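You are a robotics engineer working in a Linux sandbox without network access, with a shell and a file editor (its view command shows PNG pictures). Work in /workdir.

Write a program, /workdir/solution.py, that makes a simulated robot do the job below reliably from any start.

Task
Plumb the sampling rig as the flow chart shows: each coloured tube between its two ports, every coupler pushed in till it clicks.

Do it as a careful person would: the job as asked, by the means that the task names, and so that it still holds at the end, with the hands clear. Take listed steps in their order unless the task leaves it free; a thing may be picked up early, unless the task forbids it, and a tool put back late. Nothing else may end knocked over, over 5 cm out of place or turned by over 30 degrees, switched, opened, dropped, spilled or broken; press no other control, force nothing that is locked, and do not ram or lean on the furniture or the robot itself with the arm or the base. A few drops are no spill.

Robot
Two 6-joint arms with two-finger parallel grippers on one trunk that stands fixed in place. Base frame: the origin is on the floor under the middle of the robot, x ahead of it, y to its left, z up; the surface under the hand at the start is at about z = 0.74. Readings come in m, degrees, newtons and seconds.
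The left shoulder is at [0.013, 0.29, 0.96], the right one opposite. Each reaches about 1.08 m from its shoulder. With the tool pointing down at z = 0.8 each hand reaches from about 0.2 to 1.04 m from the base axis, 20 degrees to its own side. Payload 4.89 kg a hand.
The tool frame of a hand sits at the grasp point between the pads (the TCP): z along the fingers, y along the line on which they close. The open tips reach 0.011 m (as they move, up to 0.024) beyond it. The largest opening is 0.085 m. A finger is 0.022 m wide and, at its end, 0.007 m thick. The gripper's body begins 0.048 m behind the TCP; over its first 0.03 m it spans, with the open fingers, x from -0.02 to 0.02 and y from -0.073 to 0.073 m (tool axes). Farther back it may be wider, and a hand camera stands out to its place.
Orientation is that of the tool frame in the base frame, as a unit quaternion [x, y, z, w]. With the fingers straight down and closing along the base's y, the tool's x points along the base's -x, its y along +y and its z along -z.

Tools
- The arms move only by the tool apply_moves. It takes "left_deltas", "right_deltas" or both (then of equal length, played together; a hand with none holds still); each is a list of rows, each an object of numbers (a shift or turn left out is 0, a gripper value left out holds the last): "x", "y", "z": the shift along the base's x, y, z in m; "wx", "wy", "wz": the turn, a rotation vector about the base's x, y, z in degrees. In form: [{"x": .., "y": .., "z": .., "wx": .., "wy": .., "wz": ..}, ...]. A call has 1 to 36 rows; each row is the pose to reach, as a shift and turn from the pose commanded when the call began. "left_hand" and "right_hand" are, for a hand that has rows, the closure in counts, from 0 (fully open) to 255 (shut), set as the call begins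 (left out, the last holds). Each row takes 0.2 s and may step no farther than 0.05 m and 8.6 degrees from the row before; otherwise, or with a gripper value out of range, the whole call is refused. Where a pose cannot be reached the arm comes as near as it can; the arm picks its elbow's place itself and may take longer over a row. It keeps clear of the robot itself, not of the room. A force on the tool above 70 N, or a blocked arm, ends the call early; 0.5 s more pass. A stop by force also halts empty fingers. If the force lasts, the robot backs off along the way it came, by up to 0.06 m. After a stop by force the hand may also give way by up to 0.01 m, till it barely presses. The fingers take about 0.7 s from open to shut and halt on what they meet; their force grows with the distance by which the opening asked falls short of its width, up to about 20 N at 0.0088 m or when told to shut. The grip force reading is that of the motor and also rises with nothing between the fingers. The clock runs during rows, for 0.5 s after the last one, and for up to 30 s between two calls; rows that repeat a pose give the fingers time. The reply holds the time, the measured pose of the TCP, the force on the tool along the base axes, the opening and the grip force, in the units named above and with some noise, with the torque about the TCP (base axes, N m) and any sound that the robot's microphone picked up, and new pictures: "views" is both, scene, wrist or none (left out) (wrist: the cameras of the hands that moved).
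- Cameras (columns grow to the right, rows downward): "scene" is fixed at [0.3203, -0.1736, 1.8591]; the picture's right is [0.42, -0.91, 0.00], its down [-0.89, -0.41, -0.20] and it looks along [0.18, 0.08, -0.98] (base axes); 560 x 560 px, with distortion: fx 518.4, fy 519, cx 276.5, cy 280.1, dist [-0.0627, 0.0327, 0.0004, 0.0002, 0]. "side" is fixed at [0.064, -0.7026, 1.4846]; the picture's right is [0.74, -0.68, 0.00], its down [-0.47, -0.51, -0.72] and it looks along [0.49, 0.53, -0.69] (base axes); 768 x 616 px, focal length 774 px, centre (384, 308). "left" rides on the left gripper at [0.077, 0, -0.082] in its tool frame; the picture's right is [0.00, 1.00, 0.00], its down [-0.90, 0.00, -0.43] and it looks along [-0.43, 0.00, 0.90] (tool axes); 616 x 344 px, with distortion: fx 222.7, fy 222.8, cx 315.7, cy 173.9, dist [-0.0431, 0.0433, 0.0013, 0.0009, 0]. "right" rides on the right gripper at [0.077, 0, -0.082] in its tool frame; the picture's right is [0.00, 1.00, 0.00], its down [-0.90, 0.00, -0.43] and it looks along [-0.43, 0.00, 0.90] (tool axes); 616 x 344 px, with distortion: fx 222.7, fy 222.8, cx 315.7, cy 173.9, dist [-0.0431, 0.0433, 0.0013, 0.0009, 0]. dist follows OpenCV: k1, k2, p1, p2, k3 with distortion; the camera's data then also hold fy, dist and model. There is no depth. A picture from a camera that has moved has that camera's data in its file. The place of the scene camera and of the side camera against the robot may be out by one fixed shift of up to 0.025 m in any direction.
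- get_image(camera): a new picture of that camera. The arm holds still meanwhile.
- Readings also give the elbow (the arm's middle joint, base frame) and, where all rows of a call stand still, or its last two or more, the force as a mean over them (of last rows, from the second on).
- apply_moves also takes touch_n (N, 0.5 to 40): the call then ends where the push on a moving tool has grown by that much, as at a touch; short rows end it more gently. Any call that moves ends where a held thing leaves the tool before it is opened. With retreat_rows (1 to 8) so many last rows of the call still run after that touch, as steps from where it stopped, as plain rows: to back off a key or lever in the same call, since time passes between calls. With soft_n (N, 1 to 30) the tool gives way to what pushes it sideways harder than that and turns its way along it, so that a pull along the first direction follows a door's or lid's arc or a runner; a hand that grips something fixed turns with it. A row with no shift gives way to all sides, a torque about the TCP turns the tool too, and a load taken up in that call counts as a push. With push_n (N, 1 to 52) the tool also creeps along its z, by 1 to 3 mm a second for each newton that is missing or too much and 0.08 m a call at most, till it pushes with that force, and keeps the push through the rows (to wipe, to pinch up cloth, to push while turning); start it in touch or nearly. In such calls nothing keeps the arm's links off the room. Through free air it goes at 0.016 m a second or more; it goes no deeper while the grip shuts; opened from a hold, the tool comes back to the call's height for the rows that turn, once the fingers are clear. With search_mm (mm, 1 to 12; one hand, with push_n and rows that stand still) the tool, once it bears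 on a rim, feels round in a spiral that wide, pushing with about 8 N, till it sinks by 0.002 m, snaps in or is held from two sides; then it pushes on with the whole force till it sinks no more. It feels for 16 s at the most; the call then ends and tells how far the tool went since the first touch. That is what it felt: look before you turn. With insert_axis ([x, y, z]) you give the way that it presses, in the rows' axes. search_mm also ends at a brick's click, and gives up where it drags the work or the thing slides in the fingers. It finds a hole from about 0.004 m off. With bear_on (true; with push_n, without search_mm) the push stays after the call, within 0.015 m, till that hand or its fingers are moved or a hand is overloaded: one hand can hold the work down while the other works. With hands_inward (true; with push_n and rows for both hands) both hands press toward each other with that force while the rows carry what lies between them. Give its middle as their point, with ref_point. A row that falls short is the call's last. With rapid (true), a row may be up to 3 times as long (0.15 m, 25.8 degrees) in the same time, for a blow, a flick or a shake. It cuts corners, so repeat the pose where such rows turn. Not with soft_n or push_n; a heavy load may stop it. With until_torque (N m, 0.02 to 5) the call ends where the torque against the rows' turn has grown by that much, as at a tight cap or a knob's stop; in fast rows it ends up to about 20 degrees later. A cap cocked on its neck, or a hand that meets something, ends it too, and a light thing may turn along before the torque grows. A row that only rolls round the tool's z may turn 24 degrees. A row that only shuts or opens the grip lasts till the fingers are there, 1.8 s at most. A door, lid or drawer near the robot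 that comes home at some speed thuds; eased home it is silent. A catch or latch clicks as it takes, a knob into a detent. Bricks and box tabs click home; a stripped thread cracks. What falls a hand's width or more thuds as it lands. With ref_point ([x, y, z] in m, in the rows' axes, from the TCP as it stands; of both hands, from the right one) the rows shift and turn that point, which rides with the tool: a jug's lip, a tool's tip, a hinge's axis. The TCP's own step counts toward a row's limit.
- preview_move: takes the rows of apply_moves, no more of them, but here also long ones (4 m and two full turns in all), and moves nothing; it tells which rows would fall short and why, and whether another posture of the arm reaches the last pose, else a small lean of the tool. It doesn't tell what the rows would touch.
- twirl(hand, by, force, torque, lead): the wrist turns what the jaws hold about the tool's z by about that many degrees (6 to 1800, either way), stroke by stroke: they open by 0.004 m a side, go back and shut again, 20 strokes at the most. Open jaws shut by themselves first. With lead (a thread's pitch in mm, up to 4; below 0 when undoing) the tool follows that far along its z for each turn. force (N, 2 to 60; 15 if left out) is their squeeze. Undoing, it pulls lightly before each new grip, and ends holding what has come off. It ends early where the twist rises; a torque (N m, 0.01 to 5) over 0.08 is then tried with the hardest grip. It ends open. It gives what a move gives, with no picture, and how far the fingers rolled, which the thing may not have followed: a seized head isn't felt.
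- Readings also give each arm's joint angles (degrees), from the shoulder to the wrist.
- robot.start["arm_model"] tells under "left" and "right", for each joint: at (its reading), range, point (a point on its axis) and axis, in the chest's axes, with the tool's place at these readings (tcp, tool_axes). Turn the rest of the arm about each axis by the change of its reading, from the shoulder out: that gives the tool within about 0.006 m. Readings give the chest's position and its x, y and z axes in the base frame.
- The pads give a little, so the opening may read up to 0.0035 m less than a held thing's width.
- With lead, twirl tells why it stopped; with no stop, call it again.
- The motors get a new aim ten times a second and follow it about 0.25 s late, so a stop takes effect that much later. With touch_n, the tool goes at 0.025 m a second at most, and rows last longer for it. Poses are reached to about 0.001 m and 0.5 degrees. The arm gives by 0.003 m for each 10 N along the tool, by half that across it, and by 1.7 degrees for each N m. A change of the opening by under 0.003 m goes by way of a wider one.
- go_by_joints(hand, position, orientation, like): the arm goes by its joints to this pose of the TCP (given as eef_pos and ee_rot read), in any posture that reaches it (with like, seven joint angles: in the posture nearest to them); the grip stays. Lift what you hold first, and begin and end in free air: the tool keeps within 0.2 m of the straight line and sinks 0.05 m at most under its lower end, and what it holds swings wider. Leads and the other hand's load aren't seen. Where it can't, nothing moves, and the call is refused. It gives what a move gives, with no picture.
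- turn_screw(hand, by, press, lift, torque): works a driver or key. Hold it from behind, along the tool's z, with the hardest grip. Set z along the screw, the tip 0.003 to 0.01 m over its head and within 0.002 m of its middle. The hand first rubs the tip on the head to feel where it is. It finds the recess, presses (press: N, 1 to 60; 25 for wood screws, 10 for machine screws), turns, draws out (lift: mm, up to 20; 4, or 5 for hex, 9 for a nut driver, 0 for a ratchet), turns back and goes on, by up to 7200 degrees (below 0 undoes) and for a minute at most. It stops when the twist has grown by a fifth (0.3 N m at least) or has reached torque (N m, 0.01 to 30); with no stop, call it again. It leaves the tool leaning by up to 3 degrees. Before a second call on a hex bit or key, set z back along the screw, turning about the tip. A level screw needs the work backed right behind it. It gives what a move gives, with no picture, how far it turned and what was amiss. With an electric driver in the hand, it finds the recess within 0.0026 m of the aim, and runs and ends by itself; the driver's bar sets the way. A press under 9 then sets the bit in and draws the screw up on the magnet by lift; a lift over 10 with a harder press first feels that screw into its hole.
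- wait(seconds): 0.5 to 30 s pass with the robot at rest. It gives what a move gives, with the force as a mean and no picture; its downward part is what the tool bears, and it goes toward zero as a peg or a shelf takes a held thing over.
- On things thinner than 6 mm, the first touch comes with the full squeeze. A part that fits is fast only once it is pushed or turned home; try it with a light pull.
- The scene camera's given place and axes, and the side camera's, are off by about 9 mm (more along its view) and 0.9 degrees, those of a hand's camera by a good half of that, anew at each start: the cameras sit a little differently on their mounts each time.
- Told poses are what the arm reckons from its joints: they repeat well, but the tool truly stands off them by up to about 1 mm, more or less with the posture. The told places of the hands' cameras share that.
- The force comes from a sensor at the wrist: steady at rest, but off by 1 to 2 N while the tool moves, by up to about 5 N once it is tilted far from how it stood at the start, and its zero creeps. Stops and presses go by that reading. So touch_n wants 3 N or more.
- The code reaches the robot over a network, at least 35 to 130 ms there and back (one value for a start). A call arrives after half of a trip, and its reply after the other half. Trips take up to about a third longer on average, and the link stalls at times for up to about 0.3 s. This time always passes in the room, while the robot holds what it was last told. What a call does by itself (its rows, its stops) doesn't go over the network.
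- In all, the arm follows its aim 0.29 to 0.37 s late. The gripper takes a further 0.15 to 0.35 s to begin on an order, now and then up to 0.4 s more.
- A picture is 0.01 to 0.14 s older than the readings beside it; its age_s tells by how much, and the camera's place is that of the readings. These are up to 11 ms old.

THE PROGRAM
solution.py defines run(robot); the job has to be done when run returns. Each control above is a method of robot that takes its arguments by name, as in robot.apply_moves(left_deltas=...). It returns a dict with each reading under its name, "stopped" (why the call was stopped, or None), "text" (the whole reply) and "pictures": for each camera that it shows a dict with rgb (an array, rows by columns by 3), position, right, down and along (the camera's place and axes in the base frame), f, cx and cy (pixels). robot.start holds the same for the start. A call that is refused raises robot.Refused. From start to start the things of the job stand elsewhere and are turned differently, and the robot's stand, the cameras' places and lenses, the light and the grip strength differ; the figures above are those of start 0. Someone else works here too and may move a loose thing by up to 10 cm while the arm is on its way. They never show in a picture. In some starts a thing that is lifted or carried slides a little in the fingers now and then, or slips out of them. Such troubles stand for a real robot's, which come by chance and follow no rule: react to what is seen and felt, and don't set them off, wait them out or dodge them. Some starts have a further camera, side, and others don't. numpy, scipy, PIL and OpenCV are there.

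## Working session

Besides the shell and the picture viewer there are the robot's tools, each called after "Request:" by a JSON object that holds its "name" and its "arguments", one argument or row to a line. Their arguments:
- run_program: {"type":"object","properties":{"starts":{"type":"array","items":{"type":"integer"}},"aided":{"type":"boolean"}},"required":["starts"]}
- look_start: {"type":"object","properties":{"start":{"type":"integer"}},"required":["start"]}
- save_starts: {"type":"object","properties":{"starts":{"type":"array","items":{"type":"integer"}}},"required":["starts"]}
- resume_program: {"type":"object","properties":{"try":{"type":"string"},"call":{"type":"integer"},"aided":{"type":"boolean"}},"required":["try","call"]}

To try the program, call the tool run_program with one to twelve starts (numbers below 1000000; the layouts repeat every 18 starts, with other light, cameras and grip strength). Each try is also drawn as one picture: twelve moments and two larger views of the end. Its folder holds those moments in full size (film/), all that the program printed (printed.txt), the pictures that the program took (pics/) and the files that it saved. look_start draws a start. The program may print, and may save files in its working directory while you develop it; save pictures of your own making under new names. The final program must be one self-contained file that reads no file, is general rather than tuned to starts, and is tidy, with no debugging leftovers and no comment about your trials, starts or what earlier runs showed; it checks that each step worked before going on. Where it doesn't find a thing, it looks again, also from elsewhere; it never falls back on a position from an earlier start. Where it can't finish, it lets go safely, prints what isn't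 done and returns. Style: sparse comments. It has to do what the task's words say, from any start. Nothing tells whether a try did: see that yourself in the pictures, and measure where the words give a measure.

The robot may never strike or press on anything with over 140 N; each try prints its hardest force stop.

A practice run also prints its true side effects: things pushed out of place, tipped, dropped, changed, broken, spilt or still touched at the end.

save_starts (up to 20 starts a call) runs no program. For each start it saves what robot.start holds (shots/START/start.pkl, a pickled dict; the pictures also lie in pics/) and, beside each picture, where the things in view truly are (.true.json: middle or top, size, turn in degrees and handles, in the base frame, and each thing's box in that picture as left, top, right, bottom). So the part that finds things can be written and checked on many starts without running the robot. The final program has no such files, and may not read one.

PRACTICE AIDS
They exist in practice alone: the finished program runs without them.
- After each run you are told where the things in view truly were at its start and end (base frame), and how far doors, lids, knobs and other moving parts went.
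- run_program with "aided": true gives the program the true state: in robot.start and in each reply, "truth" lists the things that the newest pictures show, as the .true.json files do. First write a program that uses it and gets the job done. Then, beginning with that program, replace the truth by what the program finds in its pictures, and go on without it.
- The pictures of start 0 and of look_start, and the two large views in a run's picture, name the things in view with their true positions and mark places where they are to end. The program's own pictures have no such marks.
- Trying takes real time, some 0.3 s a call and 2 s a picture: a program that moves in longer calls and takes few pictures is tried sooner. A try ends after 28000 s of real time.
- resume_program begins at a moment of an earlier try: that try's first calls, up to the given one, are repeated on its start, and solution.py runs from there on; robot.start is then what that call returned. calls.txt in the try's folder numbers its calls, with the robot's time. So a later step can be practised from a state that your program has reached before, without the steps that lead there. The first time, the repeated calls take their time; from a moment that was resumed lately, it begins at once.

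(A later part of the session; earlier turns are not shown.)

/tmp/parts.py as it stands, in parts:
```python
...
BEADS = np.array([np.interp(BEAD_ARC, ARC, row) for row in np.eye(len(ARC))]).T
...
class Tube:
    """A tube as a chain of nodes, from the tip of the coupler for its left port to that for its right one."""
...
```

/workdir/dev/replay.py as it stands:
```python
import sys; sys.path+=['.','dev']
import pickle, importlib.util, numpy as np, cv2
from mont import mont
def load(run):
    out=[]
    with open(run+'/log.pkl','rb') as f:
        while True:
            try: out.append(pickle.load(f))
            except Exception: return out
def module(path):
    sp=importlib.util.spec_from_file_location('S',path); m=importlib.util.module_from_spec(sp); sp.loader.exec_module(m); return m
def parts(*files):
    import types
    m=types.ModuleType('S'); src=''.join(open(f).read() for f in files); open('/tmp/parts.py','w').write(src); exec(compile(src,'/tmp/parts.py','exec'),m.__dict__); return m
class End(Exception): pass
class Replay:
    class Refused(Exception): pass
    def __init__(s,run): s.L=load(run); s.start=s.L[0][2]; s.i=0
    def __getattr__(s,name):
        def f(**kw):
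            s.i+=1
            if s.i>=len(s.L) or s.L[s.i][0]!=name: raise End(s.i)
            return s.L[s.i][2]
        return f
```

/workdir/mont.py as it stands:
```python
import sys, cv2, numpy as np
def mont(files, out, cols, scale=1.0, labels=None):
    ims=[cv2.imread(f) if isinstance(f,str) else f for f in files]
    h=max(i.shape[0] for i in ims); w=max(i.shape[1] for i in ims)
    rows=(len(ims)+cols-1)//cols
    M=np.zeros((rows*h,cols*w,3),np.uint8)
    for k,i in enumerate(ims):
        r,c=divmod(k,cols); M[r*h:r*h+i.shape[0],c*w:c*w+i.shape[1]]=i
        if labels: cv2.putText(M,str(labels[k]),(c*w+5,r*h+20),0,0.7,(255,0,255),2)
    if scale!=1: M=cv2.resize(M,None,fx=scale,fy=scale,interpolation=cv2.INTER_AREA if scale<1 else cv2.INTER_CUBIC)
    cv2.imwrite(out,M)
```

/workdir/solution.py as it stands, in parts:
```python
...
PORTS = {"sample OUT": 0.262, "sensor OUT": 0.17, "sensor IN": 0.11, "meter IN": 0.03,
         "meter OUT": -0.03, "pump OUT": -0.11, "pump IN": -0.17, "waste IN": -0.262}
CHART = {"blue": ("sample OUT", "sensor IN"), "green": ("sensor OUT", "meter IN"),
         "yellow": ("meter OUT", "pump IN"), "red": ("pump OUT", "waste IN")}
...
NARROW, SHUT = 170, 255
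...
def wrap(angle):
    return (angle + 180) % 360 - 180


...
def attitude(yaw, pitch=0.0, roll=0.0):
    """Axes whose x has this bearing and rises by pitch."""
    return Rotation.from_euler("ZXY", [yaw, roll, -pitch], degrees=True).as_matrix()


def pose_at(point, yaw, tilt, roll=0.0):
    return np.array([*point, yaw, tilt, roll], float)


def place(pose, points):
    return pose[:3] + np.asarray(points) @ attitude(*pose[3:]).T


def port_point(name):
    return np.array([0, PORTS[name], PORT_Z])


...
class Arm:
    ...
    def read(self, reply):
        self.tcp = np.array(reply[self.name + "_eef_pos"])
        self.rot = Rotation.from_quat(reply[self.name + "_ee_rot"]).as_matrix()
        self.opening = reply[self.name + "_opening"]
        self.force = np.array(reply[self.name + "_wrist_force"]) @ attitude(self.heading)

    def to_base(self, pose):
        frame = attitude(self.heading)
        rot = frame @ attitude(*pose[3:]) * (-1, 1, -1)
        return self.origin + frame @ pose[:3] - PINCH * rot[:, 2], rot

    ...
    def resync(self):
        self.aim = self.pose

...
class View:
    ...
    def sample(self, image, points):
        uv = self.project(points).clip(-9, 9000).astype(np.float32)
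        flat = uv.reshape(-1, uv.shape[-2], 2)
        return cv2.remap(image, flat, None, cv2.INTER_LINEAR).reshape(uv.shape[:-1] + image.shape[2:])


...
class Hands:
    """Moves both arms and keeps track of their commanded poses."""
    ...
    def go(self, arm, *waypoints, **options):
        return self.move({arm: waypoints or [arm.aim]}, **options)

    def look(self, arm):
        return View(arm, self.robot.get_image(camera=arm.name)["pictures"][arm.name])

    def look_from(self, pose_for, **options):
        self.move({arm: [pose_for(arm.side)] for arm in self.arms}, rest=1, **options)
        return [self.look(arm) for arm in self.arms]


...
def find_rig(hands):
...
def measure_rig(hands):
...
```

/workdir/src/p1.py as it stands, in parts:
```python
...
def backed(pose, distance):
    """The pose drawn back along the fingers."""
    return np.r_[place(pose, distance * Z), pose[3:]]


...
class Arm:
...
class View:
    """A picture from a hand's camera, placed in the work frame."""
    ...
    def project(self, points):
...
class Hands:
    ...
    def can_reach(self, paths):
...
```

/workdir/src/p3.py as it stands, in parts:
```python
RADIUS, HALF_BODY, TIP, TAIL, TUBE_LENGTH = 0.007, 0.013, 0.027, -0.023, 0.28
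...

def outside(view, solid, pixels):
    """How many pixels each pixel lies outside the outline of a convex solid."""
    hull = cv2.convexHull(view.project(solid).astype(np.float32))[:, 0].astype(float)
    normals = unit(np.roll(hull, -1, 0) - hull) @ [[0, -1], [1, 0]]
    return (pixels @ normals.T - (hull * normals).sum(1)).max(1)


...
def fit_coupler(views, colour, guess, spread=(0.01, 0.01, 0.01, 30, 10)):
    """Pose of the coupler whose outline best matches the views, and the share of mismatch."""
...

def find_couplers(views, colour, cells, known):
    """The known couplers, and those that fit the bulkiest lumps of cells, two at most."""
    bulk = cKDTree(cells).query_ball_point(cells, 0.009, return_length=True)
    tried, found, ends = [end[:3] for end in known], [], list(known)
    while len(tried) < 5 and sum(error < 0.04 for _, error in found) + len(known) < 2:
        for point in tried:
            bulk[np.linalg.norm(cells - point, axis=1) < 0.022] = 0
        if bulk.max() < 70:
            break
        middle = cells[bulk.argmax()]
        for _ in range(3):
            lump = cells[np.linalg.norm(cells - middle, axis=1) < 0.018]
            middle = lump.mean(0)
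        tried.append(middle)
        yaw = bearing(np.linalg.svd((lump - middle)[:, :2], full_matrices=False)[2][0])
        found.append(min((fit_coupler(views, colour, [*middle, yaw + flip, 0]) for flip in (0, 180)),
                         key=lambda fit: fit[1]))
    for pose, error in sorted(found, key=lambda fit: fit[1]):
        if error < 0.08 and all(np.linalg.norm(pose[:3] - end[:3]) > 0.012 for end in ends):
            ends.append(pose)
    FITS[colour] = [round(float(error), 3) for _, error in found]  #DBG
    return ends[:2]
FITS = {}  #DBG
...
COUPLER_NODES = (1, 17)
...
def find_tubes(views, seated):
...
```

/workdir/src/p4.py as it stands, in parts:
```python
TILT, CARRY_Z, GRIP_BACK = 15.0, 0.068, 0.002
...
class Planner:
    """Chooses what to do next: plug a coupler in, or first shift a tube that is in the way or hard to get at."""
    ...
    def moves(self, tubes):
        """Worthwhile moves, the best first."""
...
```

View /workdir/v/a.png

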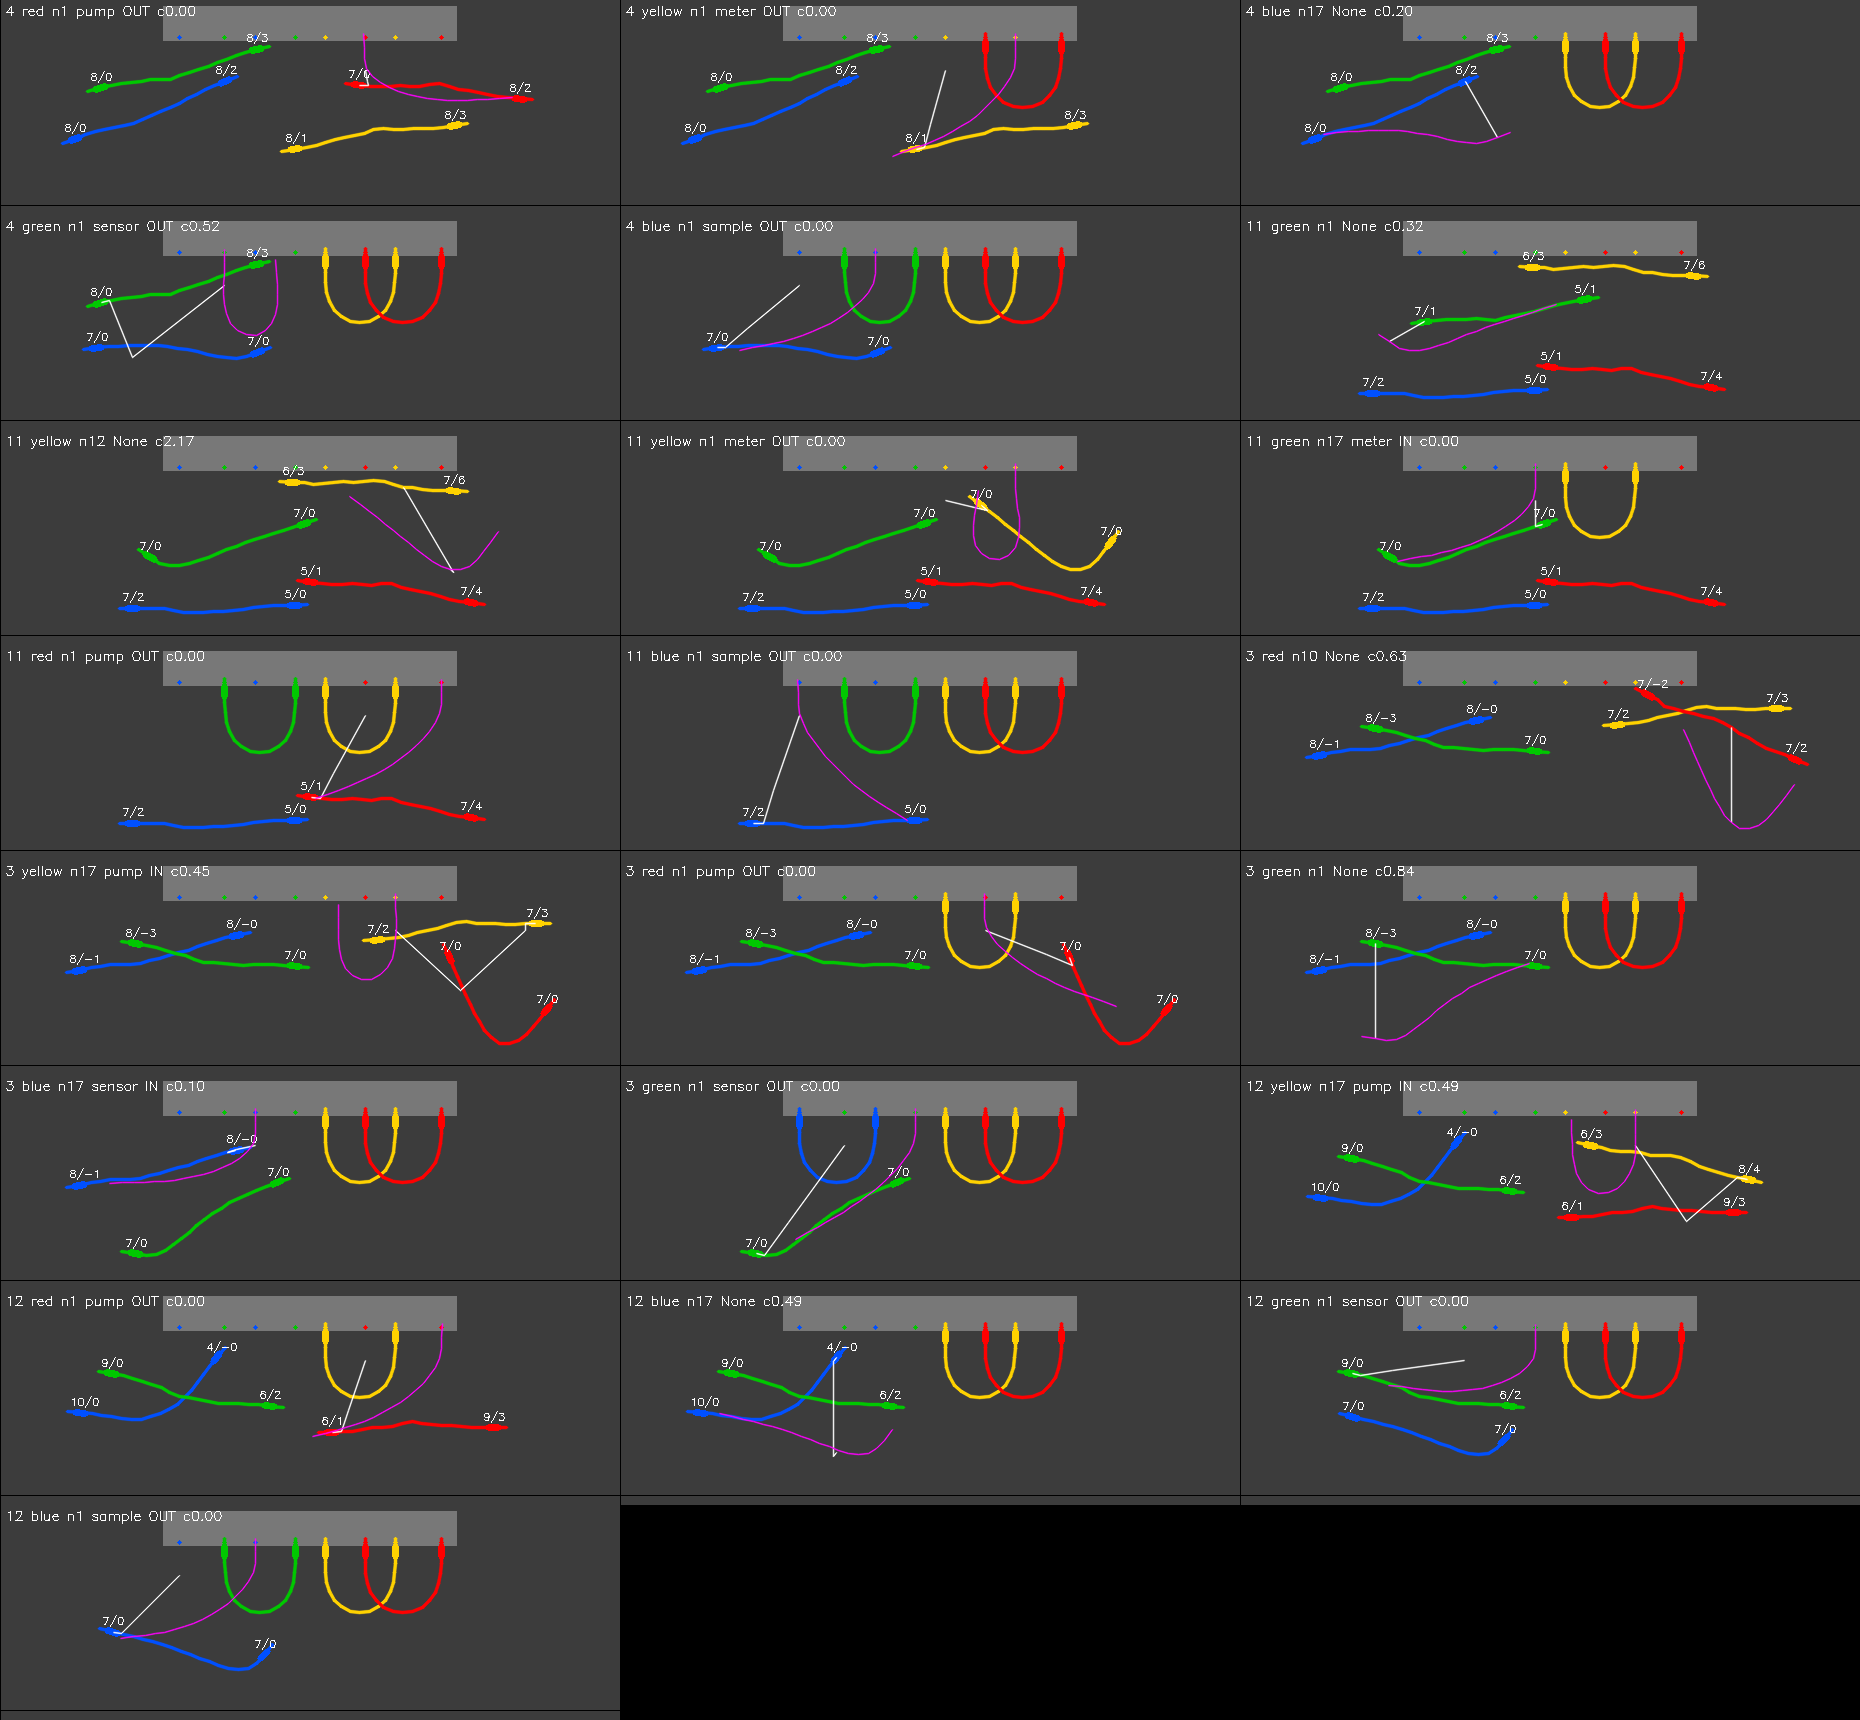

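```bash
cd /workdir && cat > src/p5.py <<'E'


SURVEY = ((-0.045, 0.165, 0.21, 0, -14), (-0.18, 0.3, 0.24, 0, 2), (-0.07, 0.42, 0.22, 0, 2))
SECOND_LOOK = ((-0.15, 0.17, 0.2, 0, 8), (-0.03, 0.3, 0.19, 0, -10), (-0.12, 0.52, 0.22, 0, -12))


class Job:
    def __init__(self, hands):
        self.hands, self.seated = hands, set()
        self.planner = Planner(hands.arms[0].origin[0])

    def survey(self, thorough):
        views = []
        for poses in (SURVEY, SECOND_LOOK):
            for x, y, z, yaw, tilt in poses:
                views += self.hands.look_from(lambda side: pose_at((x, side * y, z), yaw, tilt), grip=NARROW)
            tubes = find_tubes(views, self.seated)
            if len(tubes) == len(CHART) and not thorough:
                break
            print("  second look", FITS)  #DBG
        return tubes

    def choose(self, tubes):
        """The best move that a hand can reach, and that hand."""
        for move in self.planner.moves(tubes):
            middle = self.hands.arms[0].to_base((move.grasp + move.way[-1]) / 2)[0]
            for arm, idle in sorted(itertools.permutations(self.hands.arms), key=lambda pair: -pair[0].side * middle[1]):
                way = [backed(move.grasp, 0.17), move.grasp, *move.way]
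                if move.port:
                    way.append(pose_at(port_point(move.port), 0, TILT))
                if self.hands.can_reach({arm: way + [backed(way[-1], 0.15)], idle: [idle.parked]}):
                    return move, arm, idle
        return None

    def look_again(self, arm, move):
        """The grasp as corrected from close by, or None if the tube is no longer there."""
        view, colour = self.hands.look(arm), move.tube.colour
        if move.node in COUPLER_NODES:
            before = move.tube.ends[COUPLER_NODES.index(move.node)]
            now, error = fit_coupler([view], colour, before, spread=(0.01, 0.01, 0.0001, 20, 0.2))
            print("  close", ((now - before) * [1e3, 1e3, 1e3, 1, 1]).round(1), round(error, 3))  #DBG
            if error > 0.08 or np.linalg.norm(now[:3] - before[:3]) > 0.007 or abs(now[3] - before[3]) > 15:
                return None
            return move.grasp + np.r_[(now - before)[:4], 0, 0]
        offsets = np.linspace(-0.009, 0.009, 19)[:, None] * attitude(move.tube.angles[move.node])[:, 1]
        shown = view.sample(view.colour[colour], move.tube.nodes[move.node] + offsets)
        if shown.max() < 0.5:
            return None
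        return move.grasp + np.r_[np.average(offsets, axis=0, weights=shown), 0, 0, 0]

    def pick(self, arm, grasp, bare):
        hands = self.hands
        arm.resync()
        hands.go(arm, grasp - 0.002 * bare * np.eye(6)[2], step=0.005, touch_n=5)
        print("  down", ((arm.pose - grasp) * [1e3, 1e3, 1e3, 1, 1, 1]).round(1), arm.force.round(1), end="")  #DBG
        if arm.pose[2] > grasp[2] + 0.003:
            return False
        if bare:
            arm.resync()
            hands.go(arm, arm.aim + 0.0015 * np.eye(6)[2])
        hands.go(arm, grip=SHUT, rest=2)
        print(" shut", arm.opening, arm.force.round(1))  #DBG
        return 0.001 < arm.opening < 0.008 if bare else 0.0125 < arm.opening < 0.016

    def held(self, arm, colour):
        """Pose of the coupler between the fingers, and the share of mismatch."""
        view, pose = self.hands.look(arm), arm.pose
        usual = np.r_[place(pose - TILT * np.eye(6)[4], GRIP_BACK * X), pose[3], pose[4] - TILT]
        coupler, error = fit_coupler([view], colour, usual, spread=(0.003, 0.003, 0.002, 2, 8))
        print("  held", ((coupler[:3] - usual[:3]) @ attitude(pose[3]) * 1e3).round(1), (coupler - usual)[3:].round(1), round(error, 3))  #DBG
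        return coupler, error

    def plug(self, arm, colour, port):
        hands = self.hands
        at_rim = pose_at(port_point(port) - (TIP + GRIP_BACK) * X, 0, TILT)
        inward = np.eye(6)[0]
        if not hands.go(arm, at_rim - 0.02 * inward, step=0.015, rest=2):
            return False
        arm.resync()
        self.held(arm, colour)
        hands.heard, idle_force = "", arm.force[0]
        hands.go(arm, at_rim - 0.006 * inward, step=0.005, touch_n=7)
        hands.go(arm, at_rim + 0.02 * inward, step=0.0015, touch_n=7)
        print("  push", ((arm.pose - at_rim) * [1e3, 1e3, 1e3, 1, 1, 1]).round(1), arm.force.round(1), hands.heard)  #DBG
        if arm.pose[0] - at_rim[0] < 0.007:
            hands.go(arm, rest=2, push_n=16, search_mm=5, insert_axis=attitude(arm.heading)[:, 0].tolist())
        elif not hands.heard:
            hands.go(arm, arm.aim + 0.008 * inward, step=0.001, rest=2)
        print("  home", ((arm.pose - at_rim) * [1e3, 1e3, 1e3, 1, 1, 1]).round(1), arm.force.round(1), hands.heard)  #DBG
        hands.go(arm, arm.pose, rest=2)
        seat = arm.pose
        hands.go(arm, seat - 0.0025 * inward, step=0.001, rest=2)
        print("  pull", ((seat - at_rim)[0] * 1e3).round(1), ((arm.pose - seat)[0] * 1e3).round(1), (arm.force[0] - idle_force).round(1))  #DBG
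        fast = bool(hands.heard)
        hands.go(arm, seat)
        return fast

    def let_go(self, arm, grip):
        self.hands.go(arm, grip=grip, rest=1)
        self.hands.go(arm, backed(arm.aim, 0.03), step=0.015)
        self.hands.go(arm, backed(arm.aim, max(0.0, 0.19 - arm.aim[2])))

    def perform(self, move, arm, idle):
        hands, colour = self.hands, move.tube.colour
        hands.move({arm: [backed(move.grasp, 0.17)], idle: [idle.parked]}, grip=move.grip)
        grasp = self.look_again(arm, move) if hands.go(arm, backed(move.grasp, 0.04), step=0.03, rest=1) else None
        done = grasp is not None and self.pick(arm, grasp, move.node not in COUPLER_NODES)
        if done and move.port:  #DBG
            self.held(arm, colour)  #DBG
        done = done and hands.go(arm, *move.way, step=0.02, turn=7)
        if done and move.port:
            done = self.plug(arm, colour, move.port)
        self.let_go(arm, move.grip)
        return done

    def work(self):
        stuck = 0
        for _ in range(16):
            tubes = self.survey(thorough=stuck > 0)
            choice = self.choose(tubes)
            _note(self, tubes, choice)  #DBG
            stuck = 0 if choice else stuck + 1
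            if len(self.seated) == len(PORTS) or stuck > 1:
                return
            if choice:
                move = choice[0]
                if not self.perform(*choice):
                    self.planner.failures[move.tube.colour] += 1
                    self.planner.bad_spots.append(move.grasp)
                    print("  FAILED")  #DBG
                elif move.port:
                    self.seated.add(move.port)
                else:
                    self.planner.shifts[move.tube.colour] += 1


def run(robot):
    hands = Hands(robot)
    if not (find_rig(hands) and measure_rig(hands)):
        print("Not done: the rig and its ports were not found, so no tube is plugged in.")
        return
    job = Job(hands)
    job.work()
    left_open = [f"{colour} tube to {port}" for colour, ports in CHART.items() for port in ports if port not in job.seated]
    print("Not done: " + ", ".join(left_open) if left_open else "All four tubes are plugged in.")
E
cat > dev/wrap.py <<'E'


import builtins, pickle as _pk, time as _tm
_LOG = []
def print(*a, **k):
    with open('full.txt', 'a') as f: builtins.print(*a, file=f, **k)
_ROUNDS = []
def _note(job, tubes, choice):
    m = choice[0] if choice else None
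    _ROUNDS.append(dict(n=_W.n, seated=set(job.seated), frames=[(a.origin, a.heading, a.mount) for a in job.hands.arms],
        tubes={c: dict(colour=c, ends=t.ends, nodes=t.nodes, angles=t.angles, loose=t.loose, under=[u.colour for u in t.under]) for c, t in tubes.items()},
        move=m and dict(m._asdict(), tube=m.tube.colour, arm=choice[1].name)))
    _pk.dump(_ROUNDS, open('rounds.pkl', 'wb'))
    print('ROUND', len(_ROUNDS), '#%d' % _W.n, m and (choice[1].name, m.tube.colour, m.node, m.port, round(float(m.cost), 2), m.grasp.round(3).tolist()))
_run = run
def run(robot):
    class W:
        def __init__(s): s.start=robot.start; s.Refused=robot.Refused; s.f=open('log.pkl','wb'); _pk.dump(('start',{},robot.start),s.f); s.n=0
        def __getattr__(s,name):
            def f(**kw):
                try: r=getattr(robot,name)(**kw)
                except robot.Refused as e:
                    print('   REFUSED',name,e); raise
                s.n+=1
                _pk.dump((name,kw,r),s.f); s.f.flush()
                ex=[l[:150] for l in r['text'].split('\n') if any(w in l for w in ('short','stopped','heard','went since'))]
                if ex: print('   #%d t=%s'%(s.n,r.get('clock')),' | '.join(ex))
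                return r
            return f
    global _W
    _W=W()
    try: _run(_W)
    finally:
        t=open('full.txt').read()
        builtins.print(t.strip().split('\n')[-1], 'rounds', len(_ROUNDS), 'failed', t.count('FAILED'), 'cpu', round(_tm.process_time()))
E
cat > build.sh <<'E'
#!/bin/bash
cd /workdir
if [ "$1" = final ]; then cat src/p[1-5].py | grep -v '#DBG$' > solution.py
else cat src/p[1-5].py dev/wrap.py "$@" > solution.py; fi
python -m py_compile solution.py && wc -l solution.py
E
chmod +x build.sh
python - <<'E'
s=open('/workdir/src/p3.py').read()
s=s.replace('''            ends.append(pose)
''','''            ends.append(pose if pose[2] > 0.0105 or abs(pose[4]) > 8 else lying(views, colour, pose))
''')
s=s.replace('''def find_couplers(''','''def lying(views, colour, pose):
    return fit_coupler(views, colour, [*pose[:2], RADIUS, pose[3], 0], spread=SAME_LEVEL)[0]


def find_couplers(''')
s=s.replace('''

def outside(''','''SAME_LEVEL = (0.01, 0.01, 0.00005, 20, 0.1)


def outside(''')
open('/workdir/src/p3.py','w').write(s)
s=open('/workdir/src/p5.py').read()
s=s.replace("spread=(0.01, 0.01, 0.0001, 20, 0.2)","spread=SAME_LEVEL")
open('/workdir/src/p5.py','w').write(s)
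s=open('/workdir/src/p4.py').read()
s='\n'.join(l for l in s.split('\n') if 'PRED' not in l)
open('/workdir/src/p4.py','w').write(s)
E
./build.sh; df -h /workdir | tail -1
```

```text
946 solution.py
/dev/vda        252G  1.8G   80G   3% /
```

Request:
{"name": "run_program", "arguments": {
  "starts": [0,4],
  "aided": true
}}

```text
start 0: the program ran to its end; ended at 713 s after 449 calls; force stops 0; side effects: none; picture: runs/006_start0/film.png
truly, at the start (base frame, m): blue tube middle [0.449, 0.186, 0.743]; blue tube coupler middle [0.414, 0.346, 0.747], turned 20.0 degrees; blue tube coupler middle [0.497, 0.03, 0.747], turned 18.0 degrees; green tube middle [0.556, -0.013, 0.743]; green tube coupler middle [0.559, 0.15, 0.747], turned 5.0 degrees; green tube coupler middle [0.566, -0.176, 0.747], turned 5.0 degrees; yellow tube middle [0.644, -0.382, 0.743]; yellow tube coupler middle [0.648, -0.219, 0.747], turned 0.0 degrees; yellow tube coupler middle [0.628, -0.544, 0.747], turned 0.0 degrees; red tube middle [0.496, -0.385, 0.743]; red tube coupler middle [0.485, -0.222, 0.747], turned 5.0 degrees; red tube coupler middle [0.494, -0.548, 0.747], turned 6.0 degrees
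truly, at the end (base frame, m): blue tube middle [0.581, 0.086, 0.778]; blue tube coupler middle [0.663, 0.162, 0.785], turned -69.0 degrees; blue tube coupler middle [0.663, 0.01, 0.785], turned 60.0 degrees; green tube middle [0.58, 0.0, 0.775]; green tube coupler middle [0.663, 0.07, 0.785], turned 93.0 degrees; green tube coupler middle [0.664, -0.07, 0.785], turned -88.0 degrees; yellow tube middle [0.579, -0.2, 0.776]; yellow tube coupler middle [0.663, -0.13, 0.785], turned -92.0 degrees; yellow tube coupler middle [0.663, -0.27, 0.785], turned 168.0 degrees; red tube middle [0.58, -0.286, 0.778]; red tube coupler middle [0.663, -0.21, 0.785], turned -152.0 degrees; red tube coupler middle [0.663, -0.362, 0.785], turned -92.0 degrees
All four tubes are plugged in. rounds 13 failed 3 cpu 188

start 4: the program ran to its end; ended at 406 s after 273 calls; force stops 0; side effects: none; picture: runs/006_start4/film.png
truly, at the start (base frame, m): blue tube middle [0.43, 0.318, 0.743]; blue tube coupler middle [0.377, 0.472, 0.747], turned 26.0 degrees; blue tube coupler middle [0.494, 0.168, 0.747], turned 25.0 degrees; green tube middle [0.512, 0.262, 0.743]; green tube coupler middle [0.479, 0.422, 0.747], turned 18.0 degrees; green tube coupler middle [0.557, 0.105, 0.747], turned 17.0 degrees; yellow tube middle [0.387, -0.128, 0.743]; yellow tube coupler middle [0.357, 0.032, 0.747], turned 12.0 degrees; yellow tube coupler middle [0.404, -0.291, 0.747], turned 12.0 degrees; red tube middle [0.478, -0.258, 0.743]; red tube coupler middle [0.485, -0.095, 0.747], turned -2.0 degrees; red tube coupler middle [0.457, -0.42, 0.747], turned -1.0 degrees; flow chart middle [0.82, -0.008, 0.873], turned -86.0 degrees
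truly, at the end (base frame, m): blue tube middle [0.481, 0.187, 0.778]; blue tube coupler middle [0.564, 0.262, 0.785], turned 145.0 degrees; blue tube coupler middle [0.563, 0.11, 0.785], turned -94.0 degrees; green tube middle [0.48, 0.102, 0.774]; green tube coupler middle [0.564, 0.17, 0.785], turned -4.0 degrees; green tube coupler middle [0.564, 0.03, 0.785], turned -89.0 degrees; yellow tube middle [0.479, -0.1, 0.779]; yellow tube coupler middle [0.563, -0.03, 0.785], turned 133.0 degrees; yellow tube coupler middle [0.564, -0.17, 0.785], turned 56.0 degrees; red tube middle [0.48, -0.186, 0.776]; red tube coupler middle [0.562, -0.11, 0.785], turned 74.0 degrees; red tube coupler middle [0.564, -0.262, 0.785], turned -78.0 degrees
All four tubes are plugged in. rounds 10 failed 0 cpu 57
```

```bash
cd /workdir; cut -c1-200 runs/006_start0/full.txt | grep -v "fall short" | head -150; grep -c "fall short" runs/006_start0/full.txt;  grep "fall short" runs/006_start0/full.txt | cut -c1-200 | head
```

```text
cal left 14 0.05 0.39 [ 0.6745 -0.1     0.74    0.0207] [ 4.09  0.25 -0.04  0.8   1.19 -1.07  1.73  0.4   0.03  0.43]
cal right 15 0.13 0.63 [ 0.6736 -0.0993  0.7403  0.136 ] [ 3.21  0.89  0.26  0.91 -1.36  3.07 -0.91 -0.23  0.02 -0.1 ]
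  second look {'blue': [0.019, 0.29], 'green': [0.02, 0.025, 0.28], 'yellow': [0.012, 0.021, 0.28], 'red': [0.008, 0.014, 0.28]}
ROUND 1 #40 ('left', 'green', 1, 'sensor OUT', 0.0, [-0.116, 0.246, 0.007, 91.403, 15.037, 0.0])
  close [-0.   0.2  0.  -0.7 -0. ] 0.012
  down [ 0.1 -0.1  0.5  0.2  0.1  0. ] [-0.7  0.3  0.8] shut 0.0141 [-0.7  0.3  0.9]
  held [-1.6 -0.   0.6] [-0.3 -0.9] 0.007
  held [0.  0.1 0.1] [0.5 2.4] 0.006
   #51 t=68.4 stopped in row 14 (left hand): the force on the tool changed by as much as was asked; the commanded pose now lies on the row's line, as far along as t
  push [ 9.4 -0.2  0.4  0.2 -0.1  0.4] [ 1.9 -0.5  0. ] 
   #52 t=71.1 heard: snap
  home [13.5 -0.2  1.   0.1 -0.6  0.6] [-9.   0.9  2.3] snap
  pull 13.4 0.0 7.8
  second look {'blue': [0.017, 0.25], 'green': [0.023, 0.28], 'yellow': [0.021, 0.014, 0.28], 'red': [0.007, 0.013, 0.28]}
ROUND 2 #77 ('right', 'green', 17, 'meter IN', 0.0, [-0.135, -0.053, 0.007, -82.869, 15.045, 0.0])
  close [ 0.3 -0.1  0.   0.1  0. ] 0.02
  down [-0.1  0.4  0.3 -0.2 -0.1  0. ] [-1.6  0.1 -0.1] shut 0.0148 [-1.5  0.2  0.2]
  held [-3.4 -0.5  3.1] [ 0.4 -0.6] 0.009
  held [-1.7 -0.1  1.8] [0.5 1.4] 0.009
   #88 t=132.4 stopped in row 14 (right hand): the force on the tool changed by as much as was asked; the commanded pose now lies on the row's line, as far along as 
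  push [ 9.5 -0.3  0.3 -0.1  0.1  0.2] [-0.7 -0.6 -1.2] 
   #89 t=135.1 heard: snap
  home [14.6 -0.3  0.5 -0.1 -0.4  0.1] [-10.7  -2.8   0. ] snap
  pull 14.5 0.1 6.0
  second look {'blue': [0.018, 0.26], 'green': [0.28], 'yellow': [0.012, 0.02, 0.28], 'red': [0.007, 0.013, 0.28]}
ROUND 3 #114 ('right', 'yellow', 17, 'pump IN', 0.65, [-0.047, -0.44, 0.007, -93.484, 15.04, 0.0])
  close [-0.4  0.2  0.  -0.2  0. ] 0.008
  down [ 0.2 -0.4  0.1 -0.1 -0.  -0.1] [-2.   0.2  0.2] shut 0.0141 [-1.9  0.2  0.1]
  held [ 1.3 -0.3 -1.3] [-0.1  1.9] 0.004
  held [ 4.1  0.1 -2.8] [-0.6  7.2] 0.004
   #125 t=198.2 stopped in row 14 (right hand): the force on the tool changed by as much as was asked; the commanded pose now lies on the row's line, as far along as 
  push [ 9.5  0.  -0.1  0.1 -0.5 -0.1] [-0.  -0.6 -2.2] 
   #126 t=200.9 heard: snap
  home [13.4  0.4 -0.   0.1 -0.5 -0. ] [-10.6  -1.9   0.2] snap
  pull 13.5 0.1 6.7
  second look {'blue': [0.019, 0.29], 'green': [0.28], 'yellow': [0.02, 0.28], 'red': [0.007, 0.014, 0.28]}
ROUND 4 #151 ('right', 'yellow', 1, 'meter OUT', 0.2, [-0.025, -0.057, 0.007, -15.678, 15.378, 0.0])
  close [ 0.9 -0.4  0.  -0.1  0.2] 0.032
  down [-1.   0.5  0.2  0.1 -0.  -0.2] [-1.8 -0.5 -0.3] shut 0.0141 [-1.8 -1.8 -0.7]
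  held [ 2.7  0.1 -1.3] [1.8 7.9] 0.007
  held [ 3.7 -0.  -2. ] [1.5 7.8] 0.006
   #162 t=260.2 stopped in row 14 (right hand): the force on the tool changed by as much as was asked; the commanded pose now lies on the row's line, as far along as 
  push [ 9.2 -0.2 -1.4  0.2 -0.6 -0. ] [-1.4  0.  -3.3] 
  home [13.3 -0.1 -1.2  0.1 -1.   0.1] [-11.1  -2.2  -4.7] 
  pull 13.3 -0.9 8.7
  FAILED
  second look {'blue': [0.018, 0.26], 'green': [0.28], 'yellow': [0.028, 0.28], 'red': [0.007, 0.013, 0.28]}
ROUND 5 #188 ('right', 'yellow', 1, 'meter OUT', 0.13, [-0.016, -0.03, 0.045, 1.223, 18.298, 0.0])
  close [ 0.8 -0.2  0.  -0.2  0.2] 0.06
  down [ 0.1 -0.2 -0.1  0.2  0.   0. ] [-2.   0.  -1.3] shut 0.0141 [-2.1 -0.3 -1.2]
  held [ 7.3  0.2 -2.2] [ 1.5 18. ] 0.008
   #195 t=312.5 stopped in row 5 (right hand): the held thing left the tool; the commanded pose is now the measured one
  FAILED
  second look {'blue': [0.018, 0.26], 'green': [0.28], 'yellow': [0.025, 0.28], 'red': [0.015, 0.007, 0.28]}
ROUND 6 #217 ('right', 'yellow', 1, 'meter OUT', 0.36, [-0.019, -0.03, 0.045, 0.591, 17.363, 0.0])
  close [ 0.7 -0.   0.  -0.   0.1] 0.069
  down [ 0.   0.4  0.  -0.1  0.4  0.1] [-1.3 -0.7 -1.9] shut 0.0141 [-1.3 -1.9 -1.6]
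  held [ 8.5  0.1 -1.8] [ 0.8 23. ] 0.009
  held [-12.7   0.3   4.7] [  4.7 -25.4] 0.077
   #228 t=366.2 stopped in row 10 (right hand): the force on the tool changed by as much as was asked; the commanded pose now lies on the row's line, as far along as 
  push [ 2.1 -0.1  0.3 -0.1 -0.4 -0.2] [-3.2 -0.5 -1.5] 
   #229 t=378.0 the right tool went since the first touch: [0.0167, 0.0034, -0.0016] | stopped in row 3 (right hand): it sank and bears again, or is held from two sides; the commanded pose is now the 
  home [18.4  3.7 -1.3 -0.1 -3.3  0.6] [-7.9 -0.8 -0.8] 
  pull 18.4 -2.0 0.2
  FAILED
  second look {'blue': [0.019, 0.26], 'green': [0.28], 'yellow': [0.017, 0.28], 'red': [0.008, 0.014, 0.28]}
ROUND 7 #254 ('right', 'yellow', 4, None, 0.63, [-0.15, 0.007, 0.007, -89.956, 0.0, 0.0])
  down [ 0.1 -0.4 -2.  -0.   0.2 -0. ] [-0.5 -0.5 -0.6] shut 0.0046 [-0.7 -0.4 -0.6]
  second look {'blue': [0.018, 0.26], 'green': [0.28], 'yellow': [0.015, 0.28], 'red': [0.013, 0.007, 0.28]}
ROUND 8 #283 ('right', 'yellow', 1, 'meter OUT', 0.0, [-0.185, 0.046, 0.007, 86.909, 15.041, 0.0])
  close [ 0.6  0.6 -0.  -0.2  0. ] 0.01
  down [ 0.3 -0.2  0.4  0.4  0.1 -0.1] [-0.1  0.3 -1.5] shut 0.0148 [-0.  -0.  -1.6]
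  held [ 1.6  0.3 -1.5] [-0.   0.6] 0.005
  held [ 4.   0.1 -3.2] [0.  4.2] 0.005
   #294 t=484.4 stopped in row 14 (right hand): the force on the tool changed by as much as was asked; the commanded pose now lies on the row's line, as far along as 
  push [ 9.6  0.3  0.3 -0.1  0.1 -0.2] [-1.2 -0.5 -1.6] 
   #295 t=487.1 heard: snap
  home [14.3  0.4  0.4 -0.  -0.2 -0.1] [-11.   -1.1   0.2] snap
  pull 14.2 -0.0 7.5
  second look {'blue': [0.018, 0.29], 'green': [0.28], 'yellow': [0.28], 'red': [0.007, 0.014, 0.28]}
ROUND 9 #320 ('right', 'red', 1, 'pump OUT', 0.0, [-0.189, -0.126, 0.007, 91.952, 15.054, 0.0])
  close [ 0.5  0.2  0.  -0.2  0. ] 0.007
  down [-0.2 -0.3 -0.2  0.2  0.2  0.1] [-0.1 -0.4 -1.3] shut 0.0141 [-0.  -0.5 -1.4]
  held [-0.5  0.1  0.7] [ 1.1 -0.3] 0.004
  held [ 2.1 -0.1 -0.6] [1.1 3.6] 0.003
   #331 t=542.9 stopped in row 14 (right hand): the force on the tool changed by as much as was asked; the commanded pose now lies on the row's line, as far along as 
  push [ 9.1 -0.3  0.3 -0.1 -0.4 -0.2] [-0.7 -0.7 -1.6] 
   #332 t=545.6 heard: snap
  home [13.6 -0.1  0.2 -0.1 -0.9 -0.4] [-10.5  -1.6   0. ] snap
  pull 13.5 0.0 6.6
  second look {'blue': [0.018, 0.27], 'green': [0.28], 'yellow': [0.28], 'red': [0.006, 0.28]}
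ROUND 10 #357 ('right', 'red', 17, 'waste IN', 0.0, [-0.206, -0.331, 0.007, -103.165, 15.019, 0.0])
  close [-0.3  0.4  0.   0.   0. ] 0.007
  down [ 0.7 -0.1 -0.2 -0.   0.   0.1] [-1.5 -0.2  0.5] shut 0.0141 [-1.8 -0.4  0.5]
  held [-0.5 -0.2  0.3] [0.5 0.6] 0.003
  held [ 2.  -0.2 -1.1] [-0.6  3.7] 0.003
   #368 t=598.9 stopped in row 14 (right hand): the force on the tool changed by as much as was asked; the commanded pose now lies on the row's line, as far along as 
  push [ 9.7 -0.4  0.2  0.5 -0.3  0.2] [ 0.8 -1.4 -2. ] 
   #369 t=601.6 heard: snap
  home [14.1 -0.2  0.2  0.5 -0.3  0.4] [-10.9  -0.5  -0.5] snap
  pull 14.1 -0.2 8.8
  second look {'blue': [0.018, 0.26], 'green': [0.28], 'yellow': [0.28], 'red': [0.28]}
ROUND 11 #394 ('left', 'blue', 17, 'sensor IN', 0.0, [-0.178, 0.134, 0.007, -75.187, 15.119, 0.0])
  close [-0.1  0.4  0.   0.2  0. ] 0.012
  down [-0.1  0.3  0.6 -0.3 -0.2  0. ] [ 0.1 -0.3  0.3] shut 0.0141 [ 0.1 -0.1  0.1]
  held [-8.4  0.1  5.5] [ 0.5 -3.7] 0.035
  held [ 1.  -0.1  0.6] [-0.4  4.8] 0.023
   #405 t=651.9 stopped in row 14 (left hand): the force on the tool changed by as much as was asked; the commanded pose now lies on the row's line, as far along as t
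  push [ 8.8  0.   0.5 -0.   0.2  0.1] [ 0.6 -0.1 -0.4] 
   #406 t=654.6 heard: snap
  home [13.1  0.2  0.6 -0.1 -0.3  0.1] [-8.6  0.5  1. ] snap
  pull 13.1 0.0 6.5
ROUND 12 #422 ('left', 'blue', 1, 'sample OUT', 0.0, [-0.256, 0.279, 0.007, 126.47, 15.006, 0.0])
  close [ 0.2 -0.1  0.  -0.5 -0. ] 0.012
  down [ 0.6  0.5 -0.  -0.1 -0.4 -0.3] [-0.9  0.6  0.1] shut 0.0141 [-1.1  0.5  0.5]
  held [-9.   0.4  5.8] [-0.4 -4.6] 0.04
  held [-0.9  0.1  0.9] [0.4 1.5] 0.008
   #433 t=694.6 stopped in row 14 (left hand): the force on the tool changed by as much as was asked; the commanded pose now lies on the row's line, as far along as t
  push [ 9.5  0.2 -0.4 -0.1  0.2  0. ] [ 1.1 -0.1  0.1] 
   #434 t=697.4 heard: snap
  home [13.7  0.1 -0.4 -0.2 -0.3  0. ] [-8.8 -0.3  1.7] snap
  pull 13.7 -0.1 8.3
ROUND 13 #449 None
All four tubes are plugged in.
0
```

View /workdir/runs/006_start0/film.png

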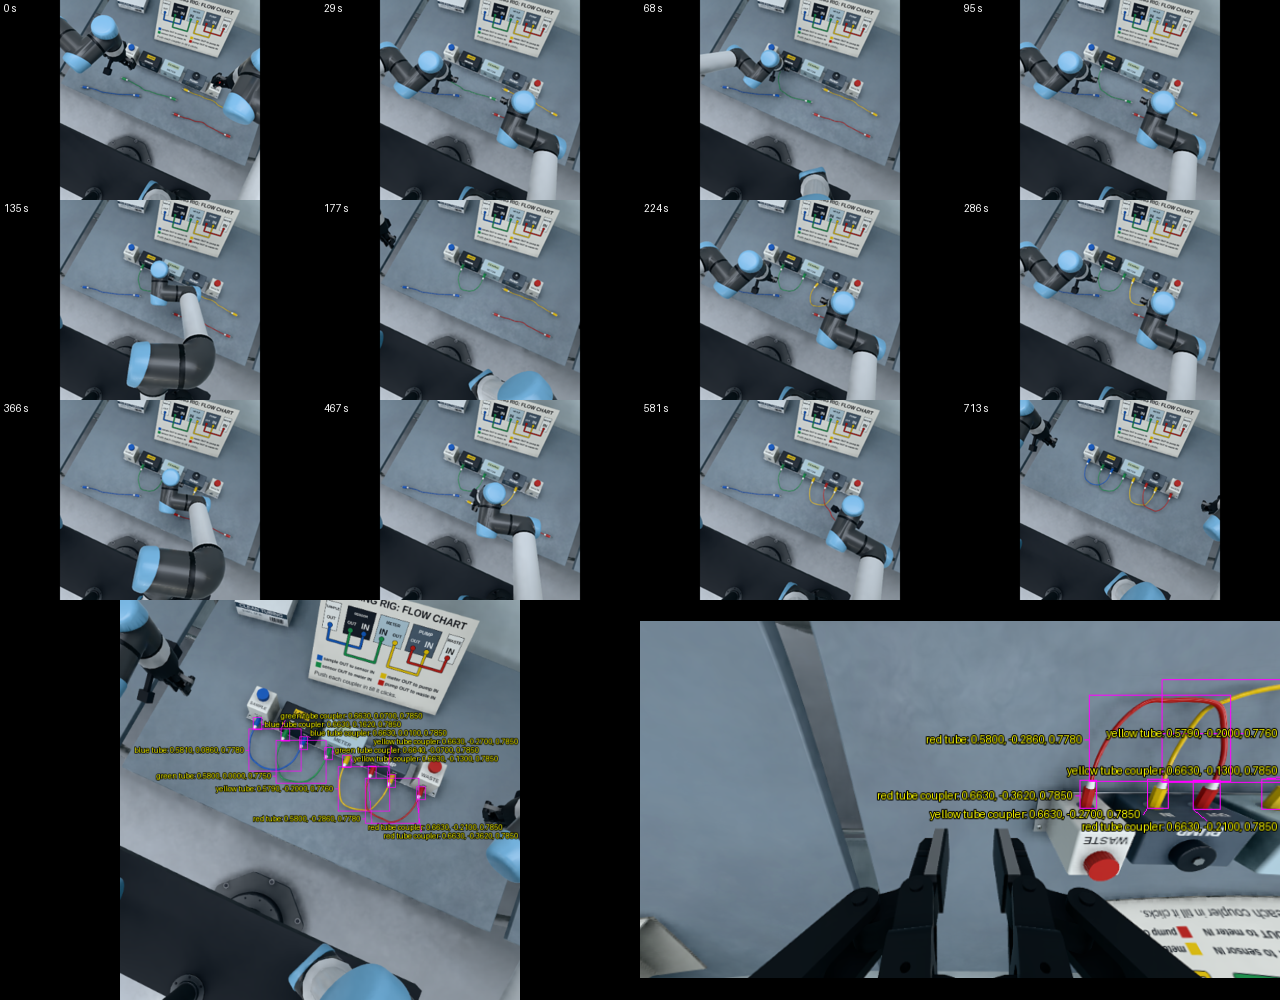

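```bash
cd /workdir && cat >> dev/replay.py <<'E'
import glob, types, time
def allparts():
    return parts(*sorted(glob.glob('src/p[1-5].py')))
class Run:
    """views of a logged run"""
    def __init__(s,S,run):
        s.S=S; s.L=load(run); s.R=pickle.load(open(run+'/rounds.pkl','rb'))
        s.arms=[S.Arm(n,s.L[0][2]) for n in ('left','right')]
        for a,(o,h,m) in zip(s.arms,s.R[0]['frames']): a.origin,a.heading,a.mount=o,h,m
        s.o=np.round((s.arms[0].origin-[0.025,0,0.04])/0.05)*0.05+[0.025,0,0.04]
    def view(s,i):
        name=s.L[i][1]['camera']; a=s.arms[name=='right']; j=i
        while 'left_eef_pos' not in s.L[j][2]: j-=1
        a.read(s.L[j][2]); v=s.S.View(a,s.L[i][2]['pictures'][name]); v.pose=a.pose; v.i=i; return v
    def pics(s,a,b): return [i for i in range(a,min(b+1,len(s.L))) if s.L[i][0]=='get_image']
    def survey(s,k):
        i=s.R[k]['n']; out=[]
        while s.L[i][0]=='preview_move': i-=1
        while s.L[i][0]=='get_image' and s.L[i-1][0]=='get_image' and s.L[i-2][2]['left_eef_pos'][2]>0.92:
            out=[i-1,i]+out; i-=3
        return [s.view(i) for i in out]
    def truth(s,i,colour): return np.array([x['centre'] for x in s.L[i][2].get('truth',[]) if x['name']==colour+' tube coupler']).reshape(-1,3)-s.o
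    def tubes(s,k):
        T={}
        for c,d in s.R[k]['tubes'].items():
            t=s.S.Tube.__new__(s.S.Tube); t.__dict__.update(d); t.ports=s.S.CHART[c]; t.beads=s.S.BEADS@t.nodes; T[c]=t
        for t in T.values(): t.under=[T[c] for c in t.under]
        return T
E
cat > dev/t7.py <<'E'
from replay import *
S=allparts(); R=Run(S,sys.argv[1]); ims=[];lab=[]
print(R.L[51][2]['stopped'])
for i in R.pics(0,9999):
    v=R.view(i)
    if v.opening<0.02:
        c=v.project(v.pose[:3]).astype(int); ims.append(cv2.resize(v.rgb[c[1]-50:c[1]+35,c[0]-30:c[0]+30,::-1],None,fx=4,fy=4,interpolation=cv2.INTER_CUBIC)); lab.append(i)
mont(ims[:24],'v/a.png',8,labels=lab)
V=R.survey(0)
mont([v.rgb[...,::-1] for v in V[0:8:2]],'v/b.png',2)
E
python dev/t7.py runs/006_start0
```

```text
stopped in row 14 (left hand): the force on the tool changed by as much as was asked; the commanded pose now lies on the row's line, as far along as the tool got
```

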